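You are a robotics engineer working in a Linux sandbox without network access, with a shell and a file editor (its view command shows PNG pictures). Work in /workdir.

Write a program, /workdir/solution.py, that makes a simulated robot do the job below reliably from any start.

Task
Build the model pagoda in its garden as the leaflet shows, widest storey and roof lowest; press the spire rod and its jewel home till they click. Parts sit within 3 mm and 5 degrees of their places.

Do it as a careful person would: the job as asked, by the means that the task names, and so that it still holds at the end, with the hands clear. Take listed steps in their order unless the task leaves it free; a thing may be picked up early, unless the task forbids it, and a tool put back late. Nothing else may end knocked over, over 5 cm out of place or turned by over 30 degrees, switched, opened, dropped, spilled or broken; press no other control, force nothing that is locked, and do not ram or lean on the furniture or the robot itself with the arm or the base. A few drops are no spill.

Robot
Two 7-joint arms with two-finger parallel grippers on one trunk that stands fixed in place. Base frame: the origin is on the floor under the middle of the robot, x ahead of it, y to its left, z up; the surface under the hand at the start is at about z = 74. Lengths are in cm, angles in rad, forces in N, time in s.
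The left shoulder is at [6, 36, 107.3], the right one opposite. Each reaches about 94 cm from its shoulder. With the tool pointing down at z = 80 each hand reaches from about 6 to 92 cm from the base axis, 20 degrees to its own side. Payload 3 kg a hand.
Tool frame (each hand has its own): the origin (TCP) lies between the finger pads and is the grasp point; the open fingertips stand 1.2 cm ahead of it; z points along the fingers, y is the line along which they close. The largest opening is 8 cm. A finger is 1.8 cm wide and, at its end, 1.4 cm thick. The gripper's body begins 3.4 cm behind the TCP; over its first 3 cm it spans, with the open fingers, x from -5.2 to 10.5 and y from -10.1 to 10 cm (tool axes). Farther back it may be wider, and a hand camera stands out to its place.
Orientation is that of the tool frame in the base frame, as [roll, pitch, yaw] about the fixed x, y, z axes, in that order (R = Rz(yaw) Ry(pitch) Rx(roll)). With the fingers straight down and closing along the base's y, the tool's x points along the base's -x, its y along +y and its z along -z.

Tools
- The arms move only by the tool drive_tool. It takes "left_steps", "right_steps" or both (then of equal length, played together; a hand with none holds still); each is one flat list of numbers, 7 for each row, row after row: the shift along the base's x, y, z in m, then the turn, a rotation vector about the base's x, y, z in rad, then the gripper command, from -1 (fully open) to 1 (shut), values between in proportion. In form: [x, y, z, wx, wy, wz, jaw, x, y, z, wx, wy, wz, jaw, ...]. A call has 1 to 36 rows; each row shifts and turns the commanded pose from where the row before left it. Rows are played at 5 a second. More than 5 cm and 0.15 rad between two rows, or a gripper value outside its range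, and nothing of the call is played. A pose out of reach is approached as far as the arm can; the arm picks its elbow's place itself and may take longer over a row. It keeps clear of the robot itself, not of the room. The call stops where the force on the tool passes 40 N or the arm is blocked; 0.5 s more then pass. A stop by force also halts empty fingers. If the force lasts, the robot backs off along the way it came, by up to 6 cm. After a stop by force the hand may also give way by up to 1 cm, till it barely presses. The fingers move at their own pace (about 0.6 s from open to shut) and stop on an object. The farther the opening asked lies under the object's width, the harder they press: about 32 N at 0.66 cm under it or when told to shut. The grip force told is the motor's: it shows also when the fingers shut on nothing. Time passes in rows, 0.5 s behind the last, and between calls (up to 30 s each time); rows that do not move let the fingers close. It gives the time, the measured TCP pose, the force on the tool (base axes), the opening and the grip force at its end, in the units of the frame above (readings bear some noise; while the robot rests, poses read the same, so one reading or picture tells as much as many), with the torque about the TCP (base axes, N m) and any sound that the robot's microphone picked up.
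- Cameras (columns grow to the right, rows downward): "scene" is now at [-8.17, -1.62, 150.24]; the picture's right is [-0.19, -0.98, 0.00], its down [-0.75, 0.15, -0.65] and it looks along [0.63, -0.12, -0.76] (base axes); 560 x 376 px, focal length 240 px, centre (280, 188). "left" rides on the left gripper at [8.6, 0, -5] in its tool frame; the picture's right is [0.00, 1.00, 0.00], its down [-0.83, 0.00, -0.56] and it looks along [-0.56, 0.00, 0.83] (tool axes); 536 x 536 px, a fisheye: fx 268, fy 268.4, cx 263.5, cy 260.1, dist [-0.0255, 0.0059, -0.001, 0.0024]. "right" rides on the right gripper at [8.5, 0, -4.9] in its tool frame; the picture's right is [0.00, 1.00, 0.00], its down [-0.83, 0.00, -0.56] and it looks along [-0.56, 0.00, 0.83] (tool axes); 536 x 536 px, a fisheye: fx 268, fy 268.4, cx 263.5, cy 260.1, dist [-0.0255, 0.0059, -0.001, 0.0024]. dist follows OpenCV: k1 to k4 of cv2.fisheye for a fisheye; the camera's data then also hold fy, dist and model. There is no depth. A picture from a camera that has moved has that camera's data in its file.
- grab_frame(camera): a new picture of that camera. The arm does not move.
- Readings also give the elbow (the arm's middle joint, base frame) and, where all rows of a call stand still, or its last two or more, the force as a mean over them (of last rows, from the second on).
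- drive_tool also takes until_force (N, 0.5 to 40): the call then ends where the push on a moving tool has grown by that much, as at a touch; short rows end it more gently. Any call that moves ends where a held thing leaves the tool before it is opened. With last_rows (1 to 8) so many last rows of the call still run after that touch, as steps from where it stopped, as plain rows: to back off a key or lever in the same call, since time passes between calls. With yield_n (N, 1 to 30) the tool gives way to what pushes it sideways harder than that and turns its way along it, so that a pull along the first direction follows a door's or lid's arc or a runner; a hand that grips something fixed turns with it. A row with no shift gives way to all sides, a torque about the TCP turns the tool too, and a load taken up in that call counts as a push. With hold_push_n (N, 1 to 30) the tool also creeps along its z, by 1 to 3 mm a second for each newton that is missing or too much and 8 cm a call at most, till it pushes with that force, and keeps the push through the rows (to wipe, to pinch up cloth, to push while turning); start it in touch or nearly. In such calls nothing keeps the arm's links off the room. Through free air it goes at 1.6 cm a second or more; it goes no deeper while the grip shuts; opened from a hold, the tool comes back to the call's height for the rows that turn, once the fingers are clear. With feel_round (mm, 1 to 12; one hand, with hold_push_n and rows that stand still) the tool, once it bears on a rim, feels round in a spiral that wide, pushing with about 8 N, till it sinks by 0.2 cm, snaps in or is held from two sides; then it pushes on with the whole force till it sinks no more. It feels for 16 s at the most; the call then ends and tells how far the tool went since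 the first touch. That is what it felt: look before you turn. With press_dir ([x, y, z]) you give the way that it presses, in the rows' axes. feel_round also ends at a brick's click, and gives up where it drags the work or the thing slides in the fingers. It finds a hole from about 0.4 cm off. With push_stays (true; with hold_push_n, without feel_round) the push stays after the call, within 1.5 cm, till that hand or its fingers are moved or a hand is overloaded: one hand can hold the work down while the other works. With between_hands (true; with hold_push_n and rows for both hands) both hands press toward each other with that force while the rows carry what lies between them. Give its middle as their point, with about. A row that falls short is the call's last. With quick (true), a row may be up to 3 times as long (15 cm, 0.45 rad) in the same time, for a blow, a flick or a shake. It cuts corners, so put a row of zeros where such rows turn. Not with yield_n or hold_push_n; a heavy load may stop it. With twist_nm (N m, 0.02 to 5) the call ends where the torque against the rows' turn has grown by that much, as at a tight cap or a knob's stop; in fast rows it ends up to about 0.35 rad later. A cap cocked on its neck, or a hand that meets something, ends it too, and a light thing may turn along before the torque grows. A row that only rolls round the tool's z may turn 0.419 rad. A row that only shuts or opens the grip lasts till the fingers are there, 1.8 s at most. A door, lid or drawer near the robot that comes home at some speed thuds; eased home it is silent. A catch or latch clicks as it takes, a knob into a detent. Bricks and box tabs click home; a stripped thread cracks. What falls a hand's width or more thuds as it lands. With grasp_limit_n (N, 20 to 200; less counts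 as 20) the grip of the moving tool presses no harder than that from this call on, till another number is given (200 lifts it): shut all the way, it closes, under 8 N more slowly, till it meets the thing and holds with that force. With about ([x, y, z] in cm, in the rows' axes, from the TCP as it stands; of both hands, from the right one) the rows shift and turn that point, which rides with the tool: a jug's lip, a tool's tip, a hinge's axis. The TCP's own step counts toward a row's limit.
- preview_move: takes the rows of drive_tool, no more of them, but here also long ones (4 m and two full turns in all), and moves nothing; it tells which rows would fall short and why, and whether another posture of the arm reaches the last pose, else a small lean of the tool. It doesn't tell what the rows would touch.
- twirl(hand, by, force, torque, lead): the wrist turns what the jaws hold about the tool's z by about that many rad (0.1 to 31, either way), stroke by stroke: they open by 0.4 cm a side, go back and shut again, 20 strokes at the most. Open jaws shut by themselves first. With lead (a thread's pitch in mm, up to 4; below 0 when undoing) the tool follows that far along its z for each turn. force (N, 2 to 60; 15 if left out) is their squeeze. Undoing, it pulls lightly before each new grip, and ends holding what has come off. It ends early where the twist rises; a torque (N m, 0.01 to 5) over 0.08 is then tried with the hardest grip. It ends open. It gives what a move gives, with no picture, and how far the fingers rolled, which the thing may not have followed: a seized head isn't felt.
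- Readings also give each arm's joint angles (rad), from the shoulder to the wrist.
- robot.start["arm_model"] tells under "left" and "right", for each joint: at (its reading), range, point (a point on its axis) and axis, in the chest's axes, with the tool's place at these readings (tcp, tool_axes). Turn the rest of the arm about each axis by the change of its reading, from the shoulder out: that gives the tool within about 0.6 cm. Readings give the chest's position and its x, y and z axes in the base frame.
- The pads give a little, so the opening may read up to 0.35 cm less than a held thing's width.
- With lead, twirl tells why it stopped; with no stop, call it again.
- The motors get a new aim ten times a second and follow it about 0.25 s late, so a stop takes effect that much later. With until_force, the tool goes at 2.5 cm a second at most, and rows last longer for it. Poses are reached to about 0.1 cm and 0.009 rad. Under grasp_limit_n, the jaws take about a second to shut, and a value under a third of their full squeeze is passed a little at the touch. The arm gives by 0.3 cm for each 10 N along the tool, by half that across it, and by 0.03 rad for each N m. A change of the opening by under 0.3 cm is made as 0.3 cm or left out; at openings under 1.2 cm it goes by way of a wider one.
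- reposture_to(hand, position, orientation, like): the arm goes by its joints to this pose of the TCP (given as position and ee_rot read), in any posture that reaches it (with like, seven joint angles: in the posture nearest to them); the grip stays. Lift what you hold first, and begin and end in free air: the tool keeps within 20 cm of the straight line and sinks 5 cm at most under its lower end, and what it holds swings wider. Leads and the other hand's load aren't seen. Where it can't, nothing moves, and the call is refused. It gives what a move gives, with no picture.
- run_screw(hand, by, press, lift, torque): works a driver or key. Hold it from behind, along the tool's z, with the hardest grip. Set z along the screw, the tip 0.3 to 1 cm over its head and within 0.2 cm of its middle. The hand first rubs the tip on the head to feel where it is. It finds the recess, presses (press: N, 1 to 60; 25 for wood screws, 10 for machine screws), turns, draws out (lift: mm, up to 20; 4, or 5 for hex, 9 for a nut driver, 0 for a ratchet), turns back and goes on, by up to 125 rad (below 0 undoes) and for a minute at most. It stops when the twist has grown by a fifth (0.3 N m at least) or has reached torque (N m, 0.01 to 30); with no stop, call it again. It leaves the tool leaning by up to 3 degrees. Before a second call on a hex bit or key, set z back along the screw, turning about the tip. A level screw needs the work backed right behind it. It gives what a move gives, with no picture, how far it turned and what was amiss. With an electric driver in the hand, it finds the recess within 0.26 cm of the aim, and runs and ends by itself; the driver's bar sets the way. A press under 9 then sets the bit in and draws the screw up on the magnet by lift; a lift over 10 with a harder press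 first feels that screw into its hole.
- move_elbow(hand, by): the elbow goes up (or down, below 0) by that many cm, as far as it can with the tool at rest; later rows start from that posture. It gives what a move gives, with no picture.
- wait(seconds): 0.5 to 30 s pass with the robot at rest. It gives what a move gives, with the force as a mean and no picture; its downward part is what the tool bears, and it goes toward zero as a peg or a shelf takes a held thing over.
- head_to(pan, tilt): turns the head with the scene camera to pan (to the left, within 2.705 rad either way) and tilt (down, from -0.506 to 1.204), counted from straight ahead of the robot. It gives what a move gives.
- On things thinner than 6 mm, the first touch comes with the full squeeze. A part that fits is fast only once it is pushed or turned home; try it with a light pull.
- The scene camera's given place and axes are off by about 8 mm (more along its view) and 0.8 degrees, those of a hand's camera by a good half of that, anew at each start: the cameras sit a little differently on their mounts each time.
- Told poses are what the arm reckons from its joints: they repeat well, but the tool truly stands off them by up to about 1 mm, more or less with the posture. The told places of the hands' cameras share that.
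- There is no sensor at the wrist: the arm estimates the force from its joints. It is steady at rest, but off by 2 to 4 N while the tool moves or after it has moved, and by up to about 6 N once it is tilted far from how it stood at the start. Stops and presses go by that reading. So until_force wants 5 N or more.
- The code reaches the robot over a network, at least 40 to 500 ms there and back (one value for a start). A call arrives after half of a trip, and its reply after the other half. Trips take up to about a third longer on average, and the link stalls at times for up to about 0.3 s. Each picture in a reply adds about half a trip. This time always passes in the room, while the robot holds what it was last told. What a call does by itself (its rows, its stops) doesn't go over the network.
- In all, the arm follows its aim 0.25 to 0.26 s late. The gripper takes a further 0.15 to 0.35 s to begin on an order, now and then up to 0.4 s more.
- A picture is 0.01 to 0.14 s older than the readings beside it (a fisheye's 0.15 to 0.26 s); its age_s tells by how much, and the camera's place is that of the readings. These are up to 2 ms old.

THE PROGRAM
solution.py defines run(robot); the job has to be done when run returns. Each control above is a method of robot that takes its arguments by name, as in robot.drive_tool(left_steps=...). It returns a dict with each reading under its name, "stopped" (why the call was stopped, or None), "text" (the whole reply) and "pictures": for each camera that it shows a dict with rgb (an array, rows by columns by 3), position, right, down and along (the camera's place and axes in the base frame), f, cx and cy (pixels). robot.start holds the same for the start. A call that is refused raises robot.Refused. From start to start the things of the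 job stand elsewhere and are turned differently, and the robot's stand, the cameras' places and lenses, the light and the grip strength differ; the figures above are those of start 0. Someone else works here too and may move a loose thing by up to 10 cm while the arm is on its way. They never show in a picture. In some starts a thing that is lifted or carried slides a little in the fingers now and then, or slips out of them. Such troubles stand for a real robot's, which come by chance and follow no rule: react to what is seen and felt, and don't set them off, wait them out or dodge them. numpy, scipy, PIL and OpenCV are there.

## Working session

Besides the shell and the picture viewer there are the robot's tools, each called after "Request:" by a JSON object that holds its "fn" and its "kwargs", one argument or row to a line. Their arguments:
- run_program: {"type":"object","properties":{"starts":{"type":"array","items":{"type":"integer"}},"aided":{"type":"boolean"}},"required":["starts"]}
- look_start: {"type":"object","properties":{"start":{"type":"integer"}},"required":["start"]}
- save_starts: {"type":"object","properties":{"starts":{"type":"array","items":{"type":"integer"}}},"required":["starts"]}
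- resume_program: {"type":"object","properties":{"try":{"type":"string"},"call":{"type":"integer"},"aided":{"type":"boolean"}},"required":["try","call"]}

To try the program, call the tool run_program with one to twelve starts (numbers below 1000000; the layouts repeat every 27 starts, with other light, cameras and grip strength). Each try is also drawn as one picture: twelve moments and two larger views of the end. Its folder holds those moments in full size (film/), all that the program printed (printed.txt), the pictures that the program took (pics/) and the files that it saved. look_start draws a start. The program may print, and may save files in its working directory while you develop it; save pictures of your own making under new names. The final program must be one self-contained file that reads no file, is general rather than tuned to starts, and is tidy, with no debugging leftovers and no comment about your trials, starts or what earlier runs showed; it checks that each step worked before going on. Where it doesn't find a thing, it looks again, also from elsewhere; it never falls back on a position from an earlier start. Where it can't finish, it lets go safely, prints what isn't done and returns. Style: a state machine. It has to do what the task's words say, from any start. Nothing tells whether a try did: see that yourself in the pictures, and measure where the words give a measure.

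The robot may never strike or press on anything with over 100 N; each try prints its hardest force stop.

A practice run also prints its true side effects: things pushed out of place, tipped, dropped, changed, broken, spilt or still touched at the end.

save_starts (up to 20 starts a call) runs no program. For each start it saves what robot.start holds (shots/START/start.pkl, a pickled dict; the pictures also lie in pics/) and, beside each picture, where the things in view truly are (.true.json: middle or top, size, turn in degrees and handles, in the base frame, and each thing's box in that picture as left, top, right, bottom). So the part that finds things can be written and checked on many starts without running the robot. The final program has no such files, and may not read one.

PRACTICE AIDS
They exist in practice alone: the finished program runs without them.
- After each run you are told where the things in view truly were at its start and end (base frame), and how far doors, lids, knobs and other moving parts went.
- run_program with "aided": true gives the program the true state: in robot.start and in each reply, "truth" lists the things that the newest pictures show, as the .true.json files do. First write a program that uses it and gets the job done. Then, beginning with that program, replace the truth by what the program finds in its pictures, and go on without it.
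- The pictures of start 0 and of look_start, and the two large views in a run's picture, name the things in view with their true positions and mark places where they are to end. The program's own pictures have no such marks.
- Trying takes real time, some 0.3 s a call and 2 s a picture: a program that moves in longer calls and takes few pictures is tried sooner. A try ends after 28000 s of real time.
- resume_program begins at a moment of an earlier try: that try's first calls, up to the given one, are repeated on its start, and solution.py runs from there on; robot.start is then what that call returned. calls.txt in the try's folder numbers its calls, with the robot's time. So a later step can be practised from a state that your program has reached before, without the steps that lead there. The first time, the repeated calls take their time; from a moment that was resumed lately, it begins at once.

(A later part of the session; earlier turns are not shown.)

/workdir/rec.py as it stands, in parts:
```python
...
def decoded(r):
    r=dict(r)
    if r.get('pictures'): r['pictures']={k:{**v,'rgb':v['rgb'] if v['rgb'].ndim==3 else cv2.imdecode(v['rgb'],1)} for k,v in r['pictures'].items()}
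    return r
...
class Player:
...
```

```bash
cd /workdir && cat devrun.py devhooks.py stress.py replay.py brief2.py; cat v/b2.py
```

```text
"""dev only: runs the state machine with logs, checkpoints and sheets"""
import pickle,time,os,sys,io,traceback,json
import sol,dbg
from sol import *
from rec import Recorder
KINDS={k.name:k for k in PARTS+[GARDEN,RACK,LEAFLET]}
class P(pickle.Pickler):
    def persistent_id(s,o):
        if isinstance(o,Kind) and o.name in KINDS: return ('kind',o.name)
        if isinstance(o,Lens): return ('lens',o.side)
        if type(o).__name__ in('Recorder','Player','Traced'): return ('robot',0)
        if isinstance(o,View): return ('view',0)
def load_job(path,robot):
    lenses=pickle.load(open(os.path.dirname(path)+'/lenses.pkl','rb'))
    class U(pickle.Unpickler):
        def persistent_load(s,p):
            if p[0]=='lens':
                l=Lens({**lenses[p[1]],'rgb':np.zeros((536,536,3))}); l.side=p[1]; return l
            return KINDS[p[1]] if p[0]=='kind' else robot if p[0]=='robot' else None
    job,name,n=U(open(path,'rb')).load()
    for a in job.rig.arms: a.__dict__.setdefault('park_joints',a.solve(a.park[None])[0][0]); a.__dict__.setdefault('squeeze',30)
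    job.scene.__dict__.setdefault('handled',set())
    return job,name,n,lenses
def log(*a):
    with open('trace.txt','a') as f: print(*a,file=f)
def f2(v,n=2): return ' '.join(f'{x:.{n}f}' for x in np.ravel(v))
def off(m): return f2(m[:3,3])+' / '+f2(turn_between(np.eye(4),m)/DEGREE,1)
def main(robot,resume=None,stop=None,hook=None):
    robot=Recorder(robot)
    if resume:
        job,name,robot.n,lenses=load_job(resume,robot); state=getattr(job,name); open('resumed','w')
    else:
        job=Job(robot); state=job.find_garden
        lenses={a.side:{k:v for k,v in robot.start['pictures'][a.side].items() if k!='rgb'} for a in job.rig.arms}
        for a in job.rig.arms: a.lens.side=a.side
    pickle.dump(lenses,open('lenses.pkl','wb'))
    import devhooks; devhooks.install(job,robot,log)
    t0=time.time()
    while state:
        name=state.__name__
        if name not in('find_garden','calibrate','survey'): P(open(f'job_{robot.n}_{name}.pkl','wb')).dump((job,name,robot.n))
        log(f'[{robot.n}] t{robot.last.get("t",0):.0f} cpu{time.process_time():.0f} {name}',devhooks.describe(job,name))
        if stop and stop(job,name): break
        try: state=(hook and hook(job,name)) or state()
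        except Exception:
            log(traceback.format_exc()); print('CRASH',traceback.format_exc()[-400:]); break
    print('built',sum(bool(s.body) for s in job.slots),'tries',''.join(str(min(9,int(s.tries))) for s in job.slots),f'cpu {time.process_time():.0f} real {time.time()-t0:.0f}')
import sol,dbg,cv2
from sol import *
def f2(v,n=2): return ' '.join(f'{x:.{n}f}' for x in np.ravel(v))
def off(m): return f2(m[:3,3])+' / '+f2(turn_between(np.eye(4),m)/DEGREE,1)
MISS=[]
def tilt(t): return np.arccos(np.clip(-t[2,2],-1,1))/DEGREE
def describe(job,name):
    tr=job.transfer
    if name=='approach':
        pick,place=tr.body.pose@tr.hold,tr.target@tr.hold
        return f'=== {"" if tr.slot else "VIA "}{tr.body.kind.name} {tr.arm.side[0]} c{tr.cost:.1f} w{tr.width:.1f} t{tilt(pick):.0f}/{tilt(place):.0f} y{swing_and_yaw(pick)[1]/DEGREE:.0f}/{swing_and_yaw(place)[1]/DEGREE:.0f} at {f2(tr.body.middle,1)}'
    if name=='grasp': return f'q{tr.body.quality:.2f} at {f2(tr.body.middle)}'
    if name=='carry': return f'open {tr.arm.opening} F{tr.arm.squeeze} spin{tr.arm.spin_support:.2f} yaw{yaw_of(tr.body.pose)/DEGREE:.0f}'
    if name=='search': return 'missing '+str([k.name for k in job.scene.missing()])
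    if name=='align' and not job.looks and not job.pecks:
        o=job.rig.other(tr.arm); d=placed(o.pose,CAMERA)-placed(job.slot.pose,(0,0,job.slot.depth))
        return f'observer az{np.arctan2(d[1],d[0])/DEGREE:.0f} rise{np.arcsin(d[2]/length(d))/DEGREE:.0f} d{length(d):.0f} t{tilt(o.pose):.0f}'
    if name=='choose' and MISS: return MISS.pop()
    return ''
def install(job,robot,log):
    def joint(arm,scene,views,orig=sol.measure_joint):
        slot=job.slot; orig(arm,scene,views); garden,bodies=scene.garden,scene.bodies
        L=arm.load; rel=inverse(alike(L.kind,slot.pose,L.pose))@L.pose
        log(f'   [{robot.n}] joint {off(rel)} grip {off(job.transfer.hold@arm.grip)} q{agreement(L,views,bodies):.2f} base q{agreement(slot.base.body,views,bodies):.2f} drift {f2((inverse(views[1].told@views[1].arm.mount)@views[1].pose)[:3,3])} garden {f2(garden.pose[:3,3])}')
        crop=[L,Body(L.kind,slot.pose)]
        dbg.sheet([dbg.draw(v,[L]+[b for b in bodies if b.built],bodies,380,crop,f'{robot.n} {L.kind.name}',pad=22) for v in views],f'j_{robot.n}.png',2)
    sol.measure_joint=joint
    def seating(body,slot,scene,views,orig=sol.measure_seating):
        m=orig(body,slot,scene,views); MISS.append(f'miss {f2(m[:3,3])} {lean(m)/DEGREE:.0f}d ax {f2((body.pose-slot.place)[:2,3])} q{body.quality:.2f}')
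        if body.quality<0.45 or length(m[:3,3])>0.2: dbg.sheet([dbg.draw(v,[body]+[b for b in scene.bodies if b.built],scene.bodies,380,[body,Body(body.kind,slot.pose)],f'{robot.n} seat',pad=22) for v in views],f'j_{robot.n}.png',2)
        return m
    sol.measure_seating=seating
    def creep(rig,arm,goal,stride=0.45,force=8,orig=Rig.creep):
        ok=orig(rig,arm,goal,stride,force); r=robot.last
        if stride<0.3 or not ok:
            rel=off(inverse(alike(arm.load.kind,job.slot.pose,arm.load.pose))@arm.load.pose) if arm.load and job.transfer.slot else 'miss '+f2(arm.pose[:3,3]-goal[:3,3])
            log(f'   [{robot.n}] creep {"ok" if ok else "STOP"} {rel} F {f2(r[arm.side+"_force"],1)} T {f2(r[arm.side+"_wrist_torque"])} {r.get("heard") or ""} {"" if ok else "" if "as much as was asked" in str(r["stopped"]) else str(r["stopped"])[:110]}')
        return ok
    Rig.creep=creep
    def stray(kind,point,views,others,orig=sol.spot_stray):
        b=orig(kind,point,views,others); log(f'   STRAY@{robot.n} {kind.name} {f2(point,0)} -> {f2(b.middle,1)} {lean(b.pose)/DEGREE:.0f}d q{b.quality:.2f}')
        dbg.sheet([dbg.draw(v,[b],others,380,[b],f'{robot.n} stray',pad=22) for v in views[:2]],f'j_{robot.n}.png',2); return b
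    sol.spot_stray=stray
    def travel(rig,arm,goal,spheres,orig=Rig.travel):
        n=robot.n; ok=orig(rig,arm,goal,spheres)
        if not ok: log(f'   [{robot.n}] travel failed {arm.side} calls {robot.n-n} {f2(goal[:3,3],0)} {robot.last.get("stopped") if robot.n-n>1 else ""}')
        return ok
    Rig.travel=travel
    def knocked(slot,views,bodies,orig=sol.knocked_out):
        k=orig(slot,views,bodies); o=[b for b in bodies if b is not slot.body]; near=views_of(slot.body.middle,views,o,2)
        b=best_fit([Body(slot.kind,slot.body.pose)],near,o,loosely)
        log(f'   INSPECT {slot.kind.name} n{len(near)} q{b.quality:.2f} {lean(b.pose)/DEGREE:.1f}d {length(b.middle-slot.body.middle):.2f}',k and f'KNOCKED {f2(k.middle-slot.body.middle)} {lean(k.pose)/DEGREE:.0f}d q{k.quality:.2f}' or ''); return k
    sol.knocked_out=knocked
"""dev only: lets go of parts at random places, to test the recovery"""
import devrun,sol,os,re
from sol import *
from devhooks import f2
from devrun import log
def main(robot,chance,last=17,**kw):
    rng=np.random.default_rng(int(abs(robot.start['left_position'][0])*1000)+kw.pop('seed',0)); seen=set(); flag=[]; since=[None,0]
    orig=Rig.drive
    def drive(rig,arm,poses,**guard):
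        if not(flag and arm.load and len(poses)>8): return orig(rig,arm,poses,**guard)
        flag.clear(); k=int(rng.uniform(0.1,0.75)*len(poses))+1; asked=arm.asked
        head=poses[:max(k-24,0)]
        if head: orig(rig,arm,head)
        a,b=poses[len(head):k],poses[k:k+4]
        rows=rows_for(arm.aim,a,asked)+rows_for(a[-1],b,min(arm.width+2,8))
        r=rig.robot.drive_tool(**{arm.side+'_steps':rows}); rig.read(r); arm.aim=arm.pose
        rig.set_jaws(arm,asked); rig.robot.wait(seconds=1)
        t=(rig.robot.grab_frame(camera='scene').get('truth') or [])+(rig.robot.grab_frame(camera=arm.side).get('truth') or [])
        word=arm.load.kind.name.split(); near={(*x['centre'],x['tilt']) for x in t if all(w in x['name'].split() for w in word)}
        log(f'   DROP {arm.load.kind.name} {k}/{len(poses)} from {f2((b[1]@arm.grip)[:3,3],0)} truth {near}'.replace(', ',' '))
        since[1]=rig.robot.n
        return False
    Rig.drive=drive
    def hook(job,name):
        if name=='carry' and job.transfer.slot and (i:=job.slots.index(job.slot)) not in seen:
            seen.add(i)
            if rng.random()<chance(i): flag.append(1); since[0]=job.slot
        elif name!='carry': flag.clear()
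    def stop(job,name):
        if name!='choose': return False
        if job.slots[last].body: return True
        if since[0] and not since[0].body and job.rig.robot.n-since[1]>260 or job.slot and job.slot.tries>=6: log('GAVE UP'); return True
    devrun.main(robot,hook=hook,stop=stop,**kw)
def number(): return int(re.search(r'start(\d+)',os.getcwd()).group(1))
"""dev only: a job from a checkpoint, fed from the log"""
import glob,os,sys
from dbg import *
import rec,devrun
from devhooks import off,f2
LOGS={}
def at(run,n,name='*'):
    if run not in LOGS: LOGS.clear(); LOGS[run]=rec.Player(run)
    p=LOGS[run]
    job,name,n,_=devrun.load_job(glob.glob(f'/workdir/runs/{run}/job_{n}_{name}.pkl')[0],p)
    first=min(int(os.path.basename(f).split('_')[1]) for f in glob.glob(f'/workdir/runs/{run}/job_*.pkl'))
    p.base=first if p.log[1][0]!='grab_frame' or first!=65 and os.path.exists(f'/workdir/runs/{run}/resumed') else 0
    p.base=first if os.path.exists(f'/workdir/runs/{run}/resumed') else 0
    p.n=n-p.base
    return job,p
def skip_to(job,p,n):
    """feeds the readings up to call n"""
    while p.n+p.base<n:
        p.n+=1; r=p.log[p.n][2]
        if isinstance(r,dict) and 'left_position' in r: job.rig.read(r)
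def checkpoints(run,name): return sorted(int(os.path.basename(f).split('_')[1]) for f in glob.glob(f'/workdir/runs/{run}/job_*_{name}.pkl'))
import sys,re,subprocess
t=subprocess.run(['python3','brief.py']+sys.argv[1:],capture_output=True,text=True).stdout
t=re.sub(r'( TF)+',' TF',t); t=re.sub(r' az\S+ r\S+ d\S+ t\S+','',t); t=re.sub(r" missing \[(.*?)\]",lambda m:'('+m.group(1).replace("'",'')+')',t)
t=re.sub(r'( TF)? !stopped in row \d+ \(\w+ hand\): the held thing left the tool.{0,32}?(?= [A-Z]{3}|\n)',' LOST',t)
t=re.sub(r'(( S-?[\d.]+)+ BACK_OFF@\d+ ){3,}',lambda m:f' BACK_OFFx{m.group(0).count("BACK")}',t)
t=re.sub(r'( TF)(?= STRAY| SEARCH)','',t)
print('\n'.join(l[:520] for l in t.split('\n')))
from dbg import *
import sys,os,rec; sys.path.insert(0,'v')
from b1 import load,KINDS,T
G27=pickle.load(open('garden27.pkl','rb'))
def truth_body(t):
    nm=t['name'].replace('pagoda ','').replace('model ','').replace('spire ','')
    k=KINDS[nm]; yaw=(t['yaw']+90*(nm=='stair'))*DEGREE
    tip=k.tips[-1] if t['tilt']>45 else 0
    return Body(k,k.rest(tip,t['centre'][0],t['centre'][1],yaw,t['foot_top_z'][0] if t['foot_top_z'][0]>74.5 else 74),0.8)
def scene_for(s):
    if os.path.exists(f'v/scene_{s}.pkl'): B=[Body(KINDS[n],p,q) for n,p,q in pickle.load(open(f'v/scene_{s}.pkl','rb'))]
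    elif os.path.exists(f'runs/018_start{s}') and s not in (0,4): B=load(f'018_start{s}')[0]
    else:
        g=G27[s]; G=Body(GARDEN,frame((60,round(g[1,3]/5)*5,74)))
        B=[G,Body(LEAFLET,frame((89.5,G.pose[1,3]-3.6,74)))]+[truth_body(t) for t in T[s]]
        if s in (0,4): B+=[b for b in load(f'018_start{s}')[0] if b.kind in (RACK,ROD) or b.kind is JEWEL and b.quality>.7]
    sc=Scene(B[0]); sc.bodies=B; return sc
def tilt(t): return np.arccos(-t[2,2])/DEGREE
def describe(tr):
    pick,place=tr.body.pose@tr.hold,tr.target@tr.hold
    return f'{"" if tr.slot else "VIA "}{tr.body.kind.name} {tr.arm.side[0]} c{tr.cost:.1f} w{tr.width:.1f} t{tilt(pick):.0f}/{tilt(place):.0f} {tr.body.middle[:2].round(0)}'+('' if tr.slot else f'>{tr.target[:2,3].round(0)}')
def simulate(s,verbose=False):
    start=pickle.load(open(f'shots/{s}/start.pkl','rb')); rig=Rig(Still(start)); sc=scene_for(s); pl=Planner(rig.arms,sc.bodies); t0=time.time(); out=[]
    slots=leaflet_steps(sc.garden)
    for n in range(8):
        tr=pl.foresee(slots)
        if not tr: break
        out.append('early '+describe(tr)); tr.body.pose=tr.target
    out.append(f'({time.time()-t0:.0f}s)')
    for slot in slots:
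        if not [b for b in sc.all_of(slot.kind) if not b.built]:
            slot.body=Body(slot.kind,slot.pose,built=True); sc.bodies.append(slot.body); continue
        for n in range(4):
            t=time.time(); tr=pl.plan(slot)
            if tr is None:
                b=[b for b in sc.all_of(slot.kind) if not b.built][0]
                out.append(f'FAIL {slot.kind.name} {b.middle.round(0)} lean {lean(b.pose):.1f} {time.time()-t:.0f}s'); b.pose=slot.pose; b.built=True; slot.body=b; break
            if verbose or tr.cost>4 or not tr.slot: out.append(describe(tr))
            tr.body.pose=tr.target@lifted(-slot.drop*bool(tr.slot))
            if tr.slot: tr.body.built=True; slot.body=tr.body; break
    print(s,f'{time.time()-t0:.0f}s',('\n  ' if verbose else ' | ').join(out),flush=True)
if __name__=='__main__':
    for s in sys.argv[1:]: simulate(int(s),len(sys.argv)<3)
```

Request:
{"fn": "resume_program", "kwargs": {
  "try": "033_start9",
  "call": 727,
  "aided": true
}}

```text
start 9: the program ran to its end; ended at 2899 s after 591 calls; force stops 0; side effects: none; picture: runs/034_start9/film.png
truly, at the start (base frame, cm): widest pagoda storey middle [64.7, 21.4, 75.1], turned 162.0 degrees; widest pagoda roof middle [59.7, -62.1, 75.4], turned 76.0 degrees; wide pagoda storey middle [62.2, -8.1, 75.1], turned 161.0 degrees; wide pagoda roof middle [68.1, -44.4, 75.4], turned 103.0 degrees; middling pagoda storey middle [40.1, 4.4, 75.1], turned 108.0 degrees; middling pagoda roof middle [42.7, -37.2, 75.4], turned 162.0 degrees; narrow pagoda storey middle [54.2, 20.1, 75.1], turned 3.0 degrees; narrow pagoda roof middle [78.5, -60.8, 75.4], turned 151.0 degrees; narrowest pagoda storey middle [54.0, -7.8, 75.1], turned 90.0 degrees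; narrowest pagoda roof middle [77.1, -26.4, 76.0], turned -78.0 degrees; model lantern middle [58.0, 2.4, 76.3], turned 85.0 degrees; model lantern middle [66.6, -0.6, 76.3], turned 149.0 degrees; model tree middle [86.2, -0.7, 78.1], turned -138.0 degrees; model stair middle [86.8, 12.6, 75.0], turned 96.0 degrees; spire dome middle [83.2, -13.9, 74.6], turned 162.0 degrees; ring stack middle [63.0, 10.9, 75.7], turned -22.0 degrees
truly, at the end (base frame, cm): widest pagoda roof middle [62.5, -25.0, 79.5], turned -180.0 degrees; wide pagoda roof middle [62.5, -24.9, 82.8], turned 90.0 degrees; middling pagoda storey middle [62.5, -24.9, 84.3], turned 90.0 degrees; middling pagoda roof middle [62.6, -24.9, 86.1], turned 90.0 degrees; narrow pagoda storey middle [62.6, -24.9, 87.6], turned 0.0 degrees; narrow pagoda roof middle [62.6, -24.9, 89.4], turned -180.0 degrees; narrowest pagoda storey middle [62.7, -24.9, 90.9], turned 90.0 degrees; narrowest pagoda roof middle [62.7, -24.9, 93.3], turned -180.0 degrees; model lantern middle [54.6, -20.5, 77.1], turned 1.0 degrees; model lantern middle [54.6, -29.5, 77.1], turned -90.0 degrees; model tree middle [64.3, -16.6, 78.8], turned -1.0 degrees; model stair middle [57.0, -25.0, 75.6], turned -90.0 degrees; spire dome middle [62.7, -24.9, 95.9], turned -60.0 degrees; ring stack middle [62.7, -24.9, 98.2], turned -54.0 degrees
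Not done: jewel
built 17 tries 000000000000001208 cpu 236 real 2535
```

```bash
cd /workdir && cut -c1-230 runs/034_start9/trace.txt | head -120
```

```text
[727] t1561 cpu1 choose 
[727] t1561 cpu7 approach === VIA dome r c1.8 w2.1 t0/0 y-6/-6 at 49.7 -5.2 74.6
[734] t1586 cpu8 choose 
[734] t1586 cpu14 approach === dome l c4.2 w2.1 t30/30 y-60/-0 at 53.6 -18.3 76.2
[739] t1604 cpu14 grasp q0.68 at 53.67 -18.46 76.19
[742] t1612 cpu14 lift 
[743] t1614 cpu14 carry open 1.96 F32.5 spin0.00 yaw0
[745] t1621 cpu14 watch 
[747] t1629 cpu15 align observer az-75 rise12 d26 t44
   [749] joint -0.17 0.11 6.85 / 0.9 0.2 0.0 grip 0.02 0.01 0.02 / 0.7 0.4 0.0 q0.79 base q0.76 drift -0.00 -0.02 0.03 garden 59.78 -24.98 73.99
[753] t1639 cpu19 align 
   [755] joint -0.03 0.01 6.01 / 0.2 0.1 0.0 grip 0.03 -0.04 0.02 / 1.0 0.4 -0.0 q0.80 base q0.77 drift 0.00 -0.01 -0.01 garden 59.82 -25.00 73.99
[755] t1639 cpu23 insert 
   [760] creep ok -0.01 -0.04 1.04 / -0.3 -0.0 -0.0 F -0.4 -1.5 -0.1 T 0.15 0.09 0.11  
[760] t1656 cpu23 release 
[763] t1661 cpu23 verify 
[767] t1672 cpu27 choose miss -0.05 0.03 0.05 1d ax 0.04 -0.01 q0.72
[767] t1672 cpu28 approach === ring stack r c0.5 w1.7 t0/0 y-150/-1 at 50.5 10.1 75.7
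[774] t1694 cpu29 grasp q0.90 at 50.39 9.98 75.66
[777] t1701 cpu29 lift 
[778] t1703 cpu29 carry open 1.68 F32.2 spin0.00 yaw165
[781] t1715 cpu29 watch 
[783] t1722 cpu30 align observer az75 rise12 d26 t44
   [785] joint -0.04 -0.11 5.68 / -0.4 -0.2 0.0 grip -0.15 -0.04 0.08 / -0.7 -0.0 0.0 q0.63 base q0.76 drift 0.01 -0.01 -0.01 garden 59.66 -24.91 74.00
[789] t1732 cpu34 align 
   [791] joint -0.15 -0.13 4.83 / 0.2 0.2 0.0 grip -0.22 -0.08 0.14 / -0.6 0.1 0.0 q0.74 base q0.74 drift -0.00 -0.01 -0.02 garden 59.67 -24.93 73.98
[791] t1732 cpu39 insert 
   [796] creep ok 0.07 0.07 0.05 / 0.1 -0.5 -0.0 F 0.0 0.4 3.0 T -0.35 0.06 0.01  
[796] t1750 cpu39 release 
[802] t1759 cpu39 verify 
[806] t1770 cpu43 choose miss 0.01 -0.00 0.05 0d ax 0.03 0.00 q0.73
[806] t1770 cpu44 approach === jewel l c3.5 w1.6 t0/90 y25/75 at 43.0 -20.0 74.8
[812] t1785 cpu45 grasp q0.77 at 42.94 -20.04 74.83
[815] t1792 cpu45 lift 
[816] t1794 cpu45 carry open 1.52 F32.2 spin0.00 yaw-156
[819] t1804 cpu45 watch 
[821] t1808 cpu46 align observer az-150 rise22 d20 t34
   [823] joint -0.13 -0.03 2.18 / -0.1 -0.4 -0.0 grip 0.15 -0.01 0.02 / 0.1 -0.2 -0.0 q0.63 base q0.55 drift -0.00 -0.02 -0.01 garden 59.64 -25.12 74.00
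[827] t1818 cpu49 align 
   [829] joint 0.03 0.05 1.37 / -0.3 -0.3 -0.0 grip 0.18 -0.00 -0.08 / 0.1 -0.7 -0.0 q0.62 base q0.67 drift -0.00 -0.01 -0.00 garden 59.66 -25.08 73.87
[829] t1818 cpu53 insert 
   [834] creep ok -0.05 -0.09 0.16 / 0.3 -0.0 -0.0 F 0.8 -2.9 10.6 T -0.02 0.02 0.01  
[834] t1831 cpu53 press 
   [835] creep STOP -0.07 -0.08 0.16 / 0.5 -0.5 -0.0 F 0.1 -3.1 7.4 T -0.04 -0.04 0.08  
   [836] creep ok -0.01 -0.07 -0.23 / 0.2 -0.8 0.0 F 0.6 -2.6 26.5 T -0.21 0.06 0.00  
   [837] creep ok 0.02 -0.05 -0.25 / 0.4 -0.8 -0.0 F 0.5 -2.1 32.7 T -0.25 0.07 0.00  
   [838] creep ok -0.01 -0.05 -0.27 / 0.5 -1.0 -0.0 F 0.3 -2.5 38.5 T -0.31 0.09 0.01  
   [839] creep ok -0.02 -0.05 -0.27 / 0.5 -1.0 -0.0 F 0.4 -2.9 34.9 T -0.31 0.07 0.01  
[839] t1843 cpu53 release 
[845] t1853 cpu53 press_top 
   [848] travel failed left calls 0 62 -25 105 
   [848] travel failed left calls 0 62 -25 105 
   [848] travel failed left calls 0 63 -25 105 
   [848] travel failed left calls 0 62 -25 105 
   [848] travel failed left calls 0 63 -25 105 
[849] t1861 cpu53 verify 
   [854] travel failed left calls 0 61 -26 113 
   [854] travel failed left calls 0 62 -27 113 
   [854] travel failed left calls 0 60 -25 113 
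   [854] travel failed left calls 0 64 -26 113 
   [854] travel failed left calls 0 62 -23 113 
   [854] travel failed left calls 0 64 -24 113 
   [854] travel failed left calls 0 58 -28 118 
   [854] travel failed left calls 0 62 -30 118 
   [854] travel failed left calls 0 57 -24 118 
   [854] travel failed left calls 0 67 -28 118 
   [854] travel failed left calls 0 61 -20 118 
   [854] travel failed left calls 0 66 -22 118 
   [859] travel failed left calls 0 61 -24 113 
   [859] travel failed left calls 0 60 -25 113 
   [859] travel failed left calls 0 62 -23 113 
   [859] travel failed left calls 0 62 -27 113 
   [859] travel failed left calls 0 64 -24 113 
   [859] travel failed left calls 0 64 -26 113 
   [859] travel failed left calls 0 58 -22 118 
   [859] travel failed left calls 0 57 -26 118 
   [859] travel failed left calls 0 62 -20 118 
   [859] travel failed left calls 0 61 -30 118 
   [859] travel failed left calls 0 67 -23 118 
   [859] travel failed left calls 0 66 -28 118 
[862] t1888 cpu62 choose miss -0.02 -0.04 0.13 1d ax 0.06 0.03 q0.82
[862] t1888 cpu65 approach === jewel r c1.5 w1.6 t1/0 y-1/179 at 62.3 -24.9 101.2
[865] t1899 cpu65 grasp q0.74 at 62.42 -24.94 101.17
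[868] t1906 cpu65 lift 
[869] t1908 cpu65 carry open 1.52 F31.9 spin0.00 yaw-107
[871] t1916 cpu66 watch 
[873] t1922 cpu67 align observer az135 rise22 d29 t34
   [875] joint 0.08 -0.14 2.17 / -0.9 -0.3 -0.0 grip 0.08 0.01 0.11 / -0.9 -0.4 -0.0 q0.72 base q0.51 drift 0.03 -0.01 -0.02 garden 59.65 -24.87 73.96
[879] t1932 cpu71 align 
   [881] joint -0.00 0.03 1.33 / -0.4 -0.4 -0.0 grip 0.05 -0.01 0.10 / -1.5 -0.7 0.0 q0.76 base q0.44 drift 0.00 0.00 -0.02 garden 59.65 -24.87 73.96
[881] t1932 cpu75 insert 
   [886] creep ok 0.06 -0.08 0.16 / -0.1 -0.0 -0.0 F -0.5 -0.6 5.9 T -0.28 -0.27 0.06  
[886] t1944 cpu75 press 
   [887] creep STOP 0.07 -0.11 0.16 / -0.6 -0.1 -0.0 F 0.2 -0.7 2.0 T -0.34 -0.23 0.03  
   [888] creep STOP 0.01 -0.05 0.16 / -0.2 -0.3 0.0 F -0.2 0.1 2.8 T -0.30 -0.13 -0.05  
   [889] creep ok 0.18 -0.18 -0.15 / -0.8 -0.3 0.0 F -1.3 -0.8 26.7 T -0.39 -0.19 0.03  
   [890] creep ok 0.32 -0.27 -0.16 / -0.9 -0.2 0.0 F -3.0 -2.1 33.5 T -0.27 -0.31 0.07  
   [891] creep ok 0.35 -0.28 -0.16 / -1.2 -0.3 -0.0 F -1.7 -1.6 28.0 T -0.33 -0.26 0.03  
[891] t1958 cpu75 release 
[897] t1968 cpu75 press_top 
   [903] creep STOP miss -0.00 0.14 1.35 F -0.4 -0.1 2.4 T -0.28 -0.21 -0.10  
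   [904] creep STOP miss 0.06 0.07 1.33 F 0.4 0.1 3.6 T -0.30 -0.09 -0.07  
   [905] creep ok miss 0.09 -0.02 1.22 F -0.5 0.3 29.4 T -0.60 -0.07 0.02  
[907] t2001 cpu75 verify 
   [911] travel failed left calls 0 61 -26 113 
   [911] travel failed left calls 0 62 -27 113 
   [911] travel failed left calls 0 60 -25 113 
   [911] travel failed left calls 0 64 -26 113 
   [911] travel failed left calls 0 61 -23 113 
   [911] travel failed left calls 0 64 -24 113 
   [911] travel failed left calls 0 58 -28 118 
   [911] travel failed left calls 0 62 -30 118 
   [911] travel failed left calls 0 57 -24 118 
   [911] travel failed left calls 0 67 -27 118 
   [911] travel failed left calls 0 60 -20 118 
   [911] travel failed left calls 0 66 -22 118 
   [916] travel failed left calls 0 61 -24 113 
   [916] travel failed left calls 0 60 -25 113 
   [916] travel failed left calls 0 62 -23 113 
   [916] travel failed left calls 0 61 -27 113 
```

View /workdir/runs/034_start9/film.png

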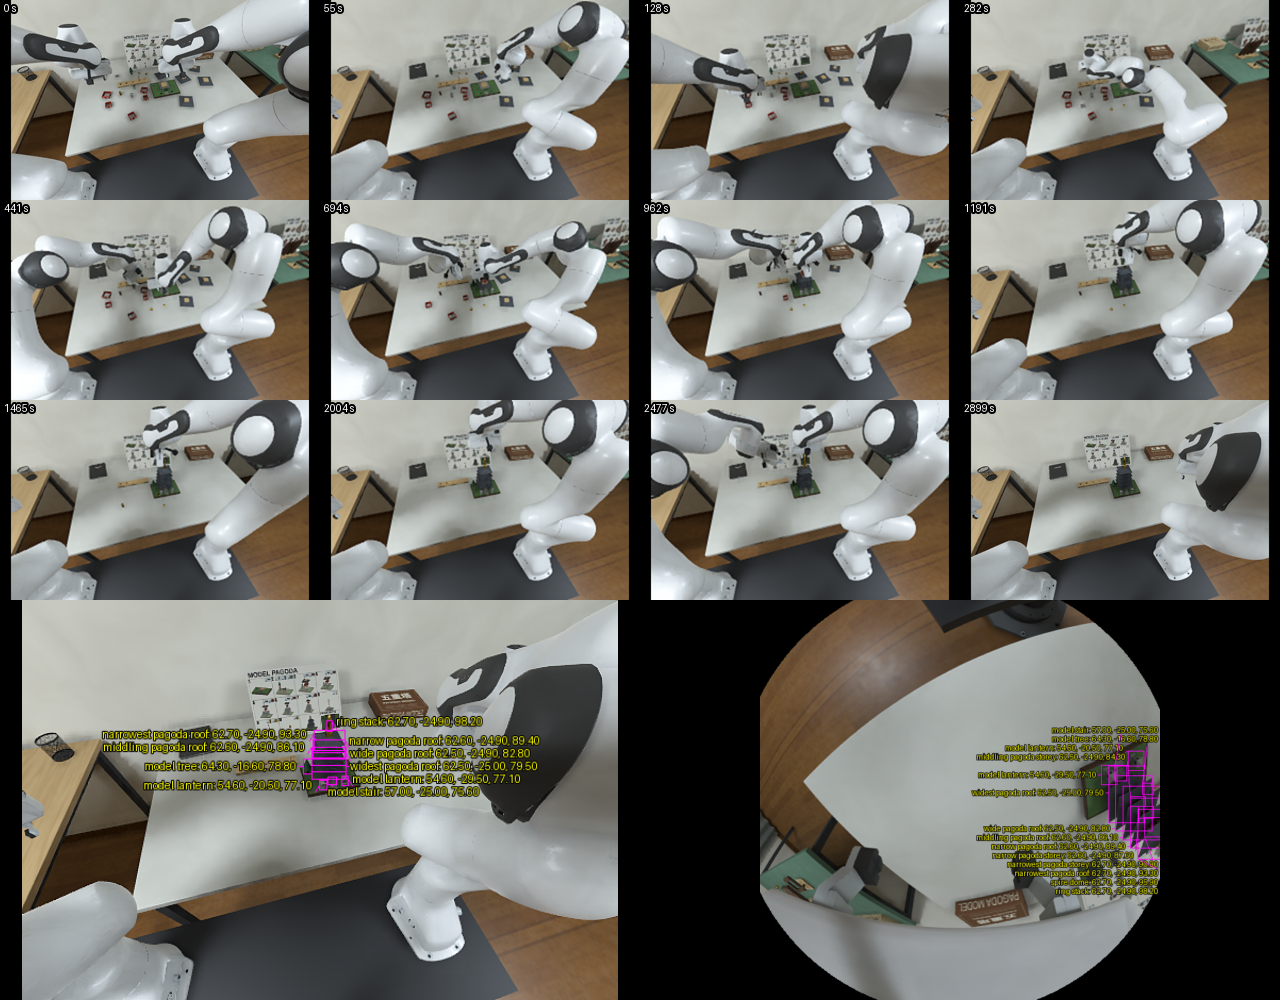

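```bash
cd /workdir && grep -v "travel failed" runs/034_start9/trace.txt | sed -n '95,140p' | cut -c1-170; grep -n "DROP\|=== .*rod\|snap\|click" runs/033_start9/trace.txt | cut -c1-200; for r in 033_start12 033_start13 033_start8 033_start15 032_start*; do r=$(basename $r); echo $r; grep -n "DROP rod\|snap\|click" runs/$r/trace.txt 2>/dev/null| cut -c1-180; done; ls runs/034_start9/j_*.png | head -30
```

```text
[954] t2100 cpu96 press_top 
   [960] creep STOP miss -0.14 -0.00 1.36 F -0.5 0.3 0.4 T -0.17 -0.20 -0.23  
   [961] creep STOP miss 0.13 -0.00 1.35 F 0.0 0.3 1.5 T -0.30 0.01 -0.14  
   [962] creep ok miss 0.24 0.09 1.24 F 0.4 -0.5 26.5 T -0.37 0.05 -0.15  
[964] t2133 cpu96 verify 
[976] t2152 cpu103 choose miss -0.02 0.05 0.15 1d ax 0.07 0.16 q0.77
[976] t2152 cpu106 approach === jewel r c1.5 w1.6 t1/0 y30/0 at 62.4 -24.8 101.2
[979] t2163 cpu106 grasp q0.75 at 62.48 -24.68 101.17
[982] t2170 cpu106 lift 
[983] t2172 cpu106 carry open 1.52 F32.5 spin0.00 yaw83
[985] t2176 cpu107 watch 
[987] t2183 cpu107 align observer az90 rise0 d26 t56
   [989] joint -0.05 0.15 2.12 / 0.3 0.1 0.0 grip -0.03 0.16 -0.00 / 0.2 -0.1 -0.0 q0.78 base q0.55 drift -0.02 -0.01 -0.01 garden 59.67 -24.92 73.99
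[990] t2190 cpu112 align 
   [992] joint -0.04 -0.04 1.35 / 0.6 0.1 0.0 grip -0.04 0.19 0.06 / 0.6 0.4 -0.0 q0.79 base q0.55 drift 0.00 -0.01 -0.02 garden 59.66 -24.90 74.02
[992] t2190 cpu116 insert 
   [995] creep ok 0.05 -0.01 0.14 / 0.0 -0.2 0.0 F 0.0 0.4 6.0 T -0.40 0.03 0.15  
[995] t2201 cpu116 press 
   [996] creep STOP 0.12 -0.06 0.09 / -0.3 -0.4 0.0 F 0.7 0.0 2.2 T -0.22 0.01 0.17  
   [997] creep STOP 0.09 -0.06 0.09 / -0.6 -0.2 -0.0 F -0.1 0.4 2.7 T -0.21 -0.20 0.06  
   [998] creep ok 0.22 -0.06 -0.22 / -0.6 -0.4 -0.0 F -1.9 -0.1 24.1 T -0.34 -0.13 -0.06  
   [999] creep ok 0.35 -0.08 -0.24 / -0.8 -0.6 -0.0 F -1.4 -1.1 30.1 T -0.32 -0.06 -0.07  
   [1000] creep ok 0.38 -0.06 -0.23 / -0.8 -0.4 -0.0 F 0.2 -0.8 25.1 T -0.42 -0.01 -0.10  
[1000] t2214 cpu116 release 
[1006] t2224 cpu116 press_top 
   [1012] creep STOP miss -0.02 -0.06 1.30 F -0.2 0.6 1.3 T -0.42 -0.10 -0.02  
   [1013] creep STOP miss 0.01 -0.11 1.28 F -0.5 1.0 2.8 T -0.45 -0.18 0.02  
   [1014] creep ok miss 0.15 0.05 1.20 F -1.5 -0.6 27.9 T -0.61 -0.20 -0.05  
[1016] t2254 cpu117 verify 
[1029] t2274 cpu124 choose miss -0.04 -0.00 0.15 0d ax 0.07 0.12 q0.85
[1029] t2274 cpu127 approach === jewel r c1.5 w1.6 t1/1 y45/-0 at 62.3 -24.8 101.2
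[1032] t2286 cpu127 grasp q0.77 at 62.43 -24.73 101.18
[1035] t2293 cpu127 lift 
[1036] t2295 cpu127 carry open 1.52 F31.9 spin0.00 yaw40
[1038] t2298 cpu127 watch 
[1040] t2306 cpu128 align observer az75 rise0 d26 t56
   [1042] joint -0.34 0.08 2.27 / -0.2 3.5 -0.0 grip -0.31 0.15 0.17 / -0.1 3.1 -0.0 q0.60 base q0.42 drift -0.00 0.02 -0.02 garden 59.69 -24.89 73.99
[1046] t2317 cpu132 align 
   [1048] joint -0.07 0.07 1.35 / -0.4 -1.1 0.0 grip -0.33 0.11 0.20 / -0.3 2.2 -0.0 q0.68 base q0.55 drift -0.00 -0.01 0.00 garden 59.66 -24.92 74.00
[1048] t2317 cpu137 insert 
   [1053] creep STOP 0.08 0.04 1.20 / 0.1 0.1 0.0 F -0.2 1.1 1.5 T -0.46 -0.15 0.01  
[1053] t2328 cpu137 back_off 
[1054] t2330 cpu137 align 
   [1056] joint -0.03 0.05 1.54 / -0.0 -0.8 0.0 grip -0.33 0.09 0.21 / -0.5 1.3 -0.0 q0.75 base q0.50 drift 0.00 -0.00 0.00 garden 59.65 -24.93 73.99
[1056] t2330 cpu141 insert 
   [1061] creep STOP 0.07 0.01 1.20 / 0.3 0.2 -0.0 F 0.0 0.4 1.1 T -0.39 -0.17 -0.01  
231:[571] t1191 cpu199 approach === rod r c0.0 w0.6 t0/0 y60/-0 at 73.7 -5.9 77.8
235:   DROP rod 15/23 from 64 -22 97 truth {(64.4 7.5 74.3 90)}
279:[634] t1319 cpu214 approach === rod l c4.9 w0.6 t0/90 y-119/90 at 64.4 7.6 74.3
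292:   [665] creep STOP 0.17 -0.00 0.09 / -0.1 -0.7 0.0 F 1.2 -2.7 5.7 T -0.27 0.24 0.10 snap 
301:   DROP dome 26/46 from 54 -18 103 truth {(53.1 -20.8 76.4 141)}
033_start12
275:   DROP rod 25/34 from 64 -18 97 truth {(60.8 9.8 74.3 90)}
313:   [789] creep STOP 0.03 -0.06 0.14 / -0.3 0.0 0.0 F -3.2 2.4 -1.9 T -0.24 -0.36 -0.15 snap 
408:   [1020] creep ok -0.08 -0.04 0.29 / -0.2 0.2 0.0 F -1.8 -0.3 10.6 T 0.05 -0.08 -0.17 snap 
033_start13
228:   DROP rod 7/41 from 74 6 97 truth {(74.5 7.9 78.2 26)}
258:   [665] creep STOP -0.00 -0.21 0.12 / -0.4 -0.6 0.0 F -0.3 -0.7 2.8 T 0.15 -0.05 0.18 snap 
355:   [896] creep ok -0.04 -0.03 0.20 / -0.0 0.1 -0.0 F 1.5 -0.7 7.9 T -0.06 0.32 0.02 snap 
033_start8
033_start15
219:   DROP rod 20/29 from 64 -22 97 truth {(69.9 -12.1 74.3 90)}
251:   [624] creep STOP 0.05 -0.05 0.12 / -0.2 -0.2 -0.0 F -2.1 0.4 -0.1 T 0.13 0.00 -0.17 snap 
032_start*
runs/032_start1/trace.txt:864:   [1078] creep ok 0.11 -0.03 0.11 / 0.1 -0.3 -0.0 F 1.3 -1.1 4.2 T 0.19 0.25 -0.04 snap 
runs/032_start7/trace.txt:267:   [702] creep STOP -0.02 -0.13 0.14 / -0.5 0.1 0.0 F 0.3 -0.5 4.3 T 0.07 -0.10 0.03 snap 
runs/032_start7/trace.txt:319:   [830] creep ok 0.00 -0.04 0.14 / -0.3 -0.4 -0.0 F -2.5 -3.0 7.0 T 0.21 -0.44 0.27 snap 
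runs/034_start9/j_1018.png
runs/034_start9/j_1042.png
runs/034_start9/j_1048.png
runs/034_start9/j_1056.png
runs/034_start9/j_1064.png
runs/034_start9/j_1072.png
runs/034_start9/j_1101.png
runs/034_start9/j_1124.png
runs/034_start9/j_1130.png
runs/034_start9/j_1138.png
runs/034_start9/j_1146.png
runs/034_start9/j_1152.png
runs/034_start9/j_1178.png
runs/034_start9/j_1201.png
runs/034_start9/j_1207.png
runs/034_start9/j_1213.png
runs/034_start9/j_1221.png
runs/034_start9/j_1249.png
runs/034_start9/j_1272.png
runs/034_start9/j_1278.png
runs/034_start9/j_1306.png
runs/034_start9/j_749.png
runs/034_start9/j_755.png
runs/034_start9/j_785.png
runs/034_start9/j_791.png
runs/034_start9/j_823.png
runs/034_start9/j_829.png
runs/034_start9/j_875.png
runs/034_start9/j_881.png
runs/034_start9/j_909.png
```

```bash
cd /workdir && export PYTHONPATH=$PYTHONPATH:. && cat rec.py | head -60; cat > v/r1.py <<'E'
import rec,sys
for run in sys.argv[1:]:
    p=rec.Player(run); last={}
    print(run)
    for i,e in enumerate(p.log):
        r=e[2] if len(e)>2 else None
        if isinstance(r,dict):
            for t in r.get('truth') or []:
                if 'rod' in t['name'] or 'jewel' in t['name']:
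                    key=(round(t['centre'][2],1),round(t['tilt']/5)*5)
                    if last.get(t['name'])!=key and t['centre'][2]>96 and t['centre'][2]<101.7: print('  ',i,t['name'],t['centre'],t['tilt'],t['yaw'])
                    last[t['name']]=key
E
timeout 500 python3 v/r1.py 033_start9 033_start12 033_start13 033_start15 034_start9 | head -70
```

```text
"""dev only: records the robot's replies, and plays them back"""
import pickle,copy,cv2,glob,re,numpy as np
class Recorder:
    def __init__(s,robot):
        s.robot=robot; s.start=robot.start; s.Refused=robot.Refused; s.f=open('log.pkl','wb'); pickle.dump(('start',{},robot.start),s.f); s.n=0; s.last=robot.start; s.truth=robot.start.get('truth')
    def __getattr__(s,name):
        def call(**kw):
            try: r=getattr(s.robot,name)(**kw)
            except s.Refused as e:
                pickle.dump((name,kw,e.args),s.f); s.f.flush(); raise
            s.n+=1; q=dict(r)
            if 't' in r: s.last=r
            if r.get('pictures'): q['pictures']={k:{**v,'rgb':cv2.imencode('.png',v['rgb'],[cv2.IMWRITE_PNG_COMPRESSION,1])[1]} for k,v in r['pictures'].items()}; s.truth=r.get('truth')
            pickle.dump((name,kw,q),s.f); s.f.flush(); return r
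        return call
def entries(run):
    f=open(f'/workdir/runs/{run}/log.pkl','rb'); out=[]
    while True:
        try: out.append(pickle.load(f))
        except Exception: return out
def decoded(r):
    r=dict(r)
    if r.get('pictures'): r['pictures']={k:{**v,'rgb':v['rgb'] if v['rgb'].ndim==3 else cv2.imdecode(v['rgb'],1)} for k,v in r['pictures'].items()}
    return r
class End(BaseException): pass
class Player:
    class Refused(Exception): pass
    def __init__(s,run,stop=10**9): s.log=entries(run); s.start=s.last=s.log[0][2]; s.n=0; s.stop=stop; s.truth=None
    def __getattr__(s,name):
        def call(**kw):
            s.n+=1
            if s.n>=min(len(s.log),s.stop): raise End('end of log')
            n,k,r=s.log[s.n]
            if n!=name: raise End(f'call {s.n}: {name} instead of {n}')
            if isinstance(r,tuple): raise s.Refused(*r)
            if 't' in r: s.last=r
            if r.get('pictures'): s.truth=r.get('truth')
            return decoded(r)
        return call
def views(run):
    import sol
    p=Player(run); rig=sol.Rig(p); out=[]
    for i,(n,k,r) in enumerate(p.log):
        if n=='grab_frame' and k['camera']!='scene':
            p.n=i-1; v=rig.look(rig.arms[k['camera']=='left']); v.call=i; v.truth=r.get('truth'); out.append(v)
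        elif isinstance(r,dict) and 'left_position' in r: rig.read(r)
    return rig,out
033_start9
   647 spire rod [63.9, -11.3, 100.5] 92 -87.0
   648 spire rod [62.5, -24.8, 100.0] 180 -26.0
   653 spire rod [62.5, -25.0, 99.1] 179 -26.0
   654 spire rod [62.4, -25.1, 99.0] 179 -26.0
   655 spire rod [62.4, -25.1, 99.1] 179 -26.0
   656 spire rod [62.4, -25.0, 99.0] 179 -26.0
   659 spire rod [62.3, -25.0, 98.8] 178 -26.0
   663 spire rod [62.4, -25.2, 97.8] 179 -26.0
   664 spire rod [62.4, -25.2, 97.7] 179 -26.0
   666 spire rod [62.4, -25.2, 97.6] 179 -27.0
   671 spire rod [62.5, -24.9, 97.7] 180 -26.0
033_start12
   774 spire rod [62.3, -20.0, 99.9] 0 -50.0
   779 spire rod [62.3, -19.9, 99.1] 1 -49.0
   785 spire rod [62.1, -19.9, 98.9] 0 -49.0
   789 spire rod [62.2, -19.9, 97.7] 1 -49.0
   791 spire rod [62.1, -19.9, 97.6] 1 -49.0
   792 spire rod [62.2, -19.9, 97.7] 0 -49.0
   956 spire rod [62.2, -19.9, 97.6] 0 -49.0
   962 spire rod [62.2, -19.9, 97.7] 0 -49.0
   1019 spire rod [62.1, -19.9, 97.6] 0 -49.0
   1019 spire jewel [62.0, -19.9, 101.4] 0 128.0
   1020 spire jewel [62.1, -19.9, 101.2] 0 128.0
   1025 spire rod [62.0, -19.9, 97.7] 0 -49.0
   1025 spire jewel [62.0, -19.9, 101.3] 0 127.0
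033_start13
   652 spire rod [62.6, -14.9, 100.0] 1 -153.0
   654 spire rod [62.6, -14.9, 100.1] 1 -153.0
   657 spire rod [62.4, -15.1, 99.0] 1 -153.0
   659 spire rod [62.4, -15.1, 99.1] 1 -153.0
   663 spire rod [62.4, -15.1, 98.9] 0 -153.0
   664 spire rod [62.4, -15.1, 97.7] 0 -153.0
   666 spire rod [62.4, -15.3, 97.6] 1 -153.0
   671 spire rod [62.4, -15.0, 97.7] 0 -153.0
   806 spire rod [62.5, -15.1, 97.6] 0 -153.0
   811 spire rod [62.4, -15.0, 97.7] 0 -153.0
   896 spire rod [62.4, -15.0, 97.6] 0 -153.0
   896 spire jewel [62.4, -15.1, 101.2] 1 37.0
   899 spire rod [62.4, -15.0, 97.7] 0 -154.0
   899 spire jewel [62.4, -15.0, 101.3] 0 34.0
033_start15
   609 spire rod [62.3, -24.9, 99.7] 0 117.0
   614 spire rod [62.5, -24.8, 99.0] 0 117.0
   620 spire rod [62.4, -24.8, 98.9] 1 117.0
   624 spire rod [62.4, -24.8, 97.7] 0 117.0
034_start9
```

```bash
cd /workdir && export PYTHONPATH=$PYTHONPATH:. && cat v/show.py; python3 v/show.py 033_start9:654:62.4,-25.1,99,4 033_start9:655:62.4,-25.1,99,4 033_start13:658:62.4,-15.1,99,4 033_start13:659:62.4,-15.1,99,4 033_start9:637:64.4,7.6,74.3,4 2>&1 | tail -3; grep -n "grab" runs/033_start9/calls.txt | sed -n '/^6[2-6][0-9]/p' | head -30
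```

```text
"""run:call[:x,y,z,half] ... crops of raw views with the known bodies"""
from replay import *
def view_at(run,n):
    cps=[c for c in checkpoints(run,'*') if c<n]
    job,p=at(run,cps[-1]); skip_to(job,p,n-1); name,kw,r=p.log[n-p.base]; assert name=='grab_frame',(n,name)
    return job,job.rig.look(job.rig.arms[kw['camera']=='left'])
if __name__=='__main__':
  ims=[]
  for a in sys.argv[1:]:
    run,n,*rest=a.split(':'); n=int(n)
    if not run[0].isdigit() or '_' not in run: run=sorted(glob.glob(f'runs/*_start{run}'))[-1][5:]
    while at(run,checkpoints(run,'*')[0])[1].log[n][0]!='grab_frame': n+=1
    job,v=view_at(run,n); crop=None
    if rest and rest[0]!='n':
        *c,h=map(float,rest[0].split(',')); sh=Shape(); sh.solid(0,box_corners([-h]*3,[h]*3)); crop=[Body(Kind('',sh.finish(),0,1),frame(c))]
    ims.append(draw(v,[] if rest and rest[-1]=='n' else job.scene.bodies,(),380,crop,a+f' {n}',pad=0))
  sheet(ims,'v/a.png',min(4,len(ims)))
624:624 1295.8 s grab_frame
634:634 1319.6 s grab_frame
641:641 1342.6 s grab_frame
651:651 1371.0 s grab_frame
652:652 1371.4 s grab_frame
657:657 1380.1 s grab_frame
658:658 1380.5 s grab_frame
```

```bash
cd /workdir && export PYTHONPATH=$PYTHONPATH:. && cat > v/r2.py <<'E'
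import rec,sys,cv2,numpy as np
ims=[]
for run,calls in [('033_start9',(641,651,652,657,658)),('033_start13',(655,656,657,658,659,660,661))]:
    p=rec.Player(run)
    for n in calls:
        name,kw,r=p.log[n]
        if name!='grab_frame': continue
        r=rec.decoded(r); cam=kw['camera']; im=r['pictures'][cam]['rgb']
        t=[t for t in r.get('truth') or [] if 'rod' in t['name']]
        pic=r['pictures'][cam]
        if not t: continue
        t=t[0]
        import sol
        c=np.array(t['centre']); d=c-np.array(pic['position']); x,y,z=d@np.array(pic['right']),d@np.array(pic['down']),d@np.array(pic['along'])
        th=np.arctan2(np.hypot(x,y),z); u=pic['cx']+pic['f']*th*x/np.hypot(x,y); v=pic['cy']+pic['f']*th*y/np.hypot(x,y)
        h=int(pic['f']*4.4/np.linalg.norm(d)); big=cv2.copyMakeBorder(im,200,200,200,200,cv2.BORDER_CONSTANT)
        crop=big[int(v)+200-h:int(v)+200+h,int(u)+200-h:int(u)+200+h]
        crop=cv2.resize(crop,(400,400),interpolation=cv2.INTER_CUBIC); cv2.putText(crop,f'{run[4:]} {n} t{t["tilt"]}',(4,16),0,0.5,(255,0,0),1); ims.append(crop)
while len(ims)%4: ims.append(ims[0]*0)
cv2.imwrite('v/a.png',np.vstack([np.hstack(ims[i:i+4]) for i in range(0,len(ims),4)])[...,::-1])
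E
python3 v/r2.py
```

```text
(no output)
```

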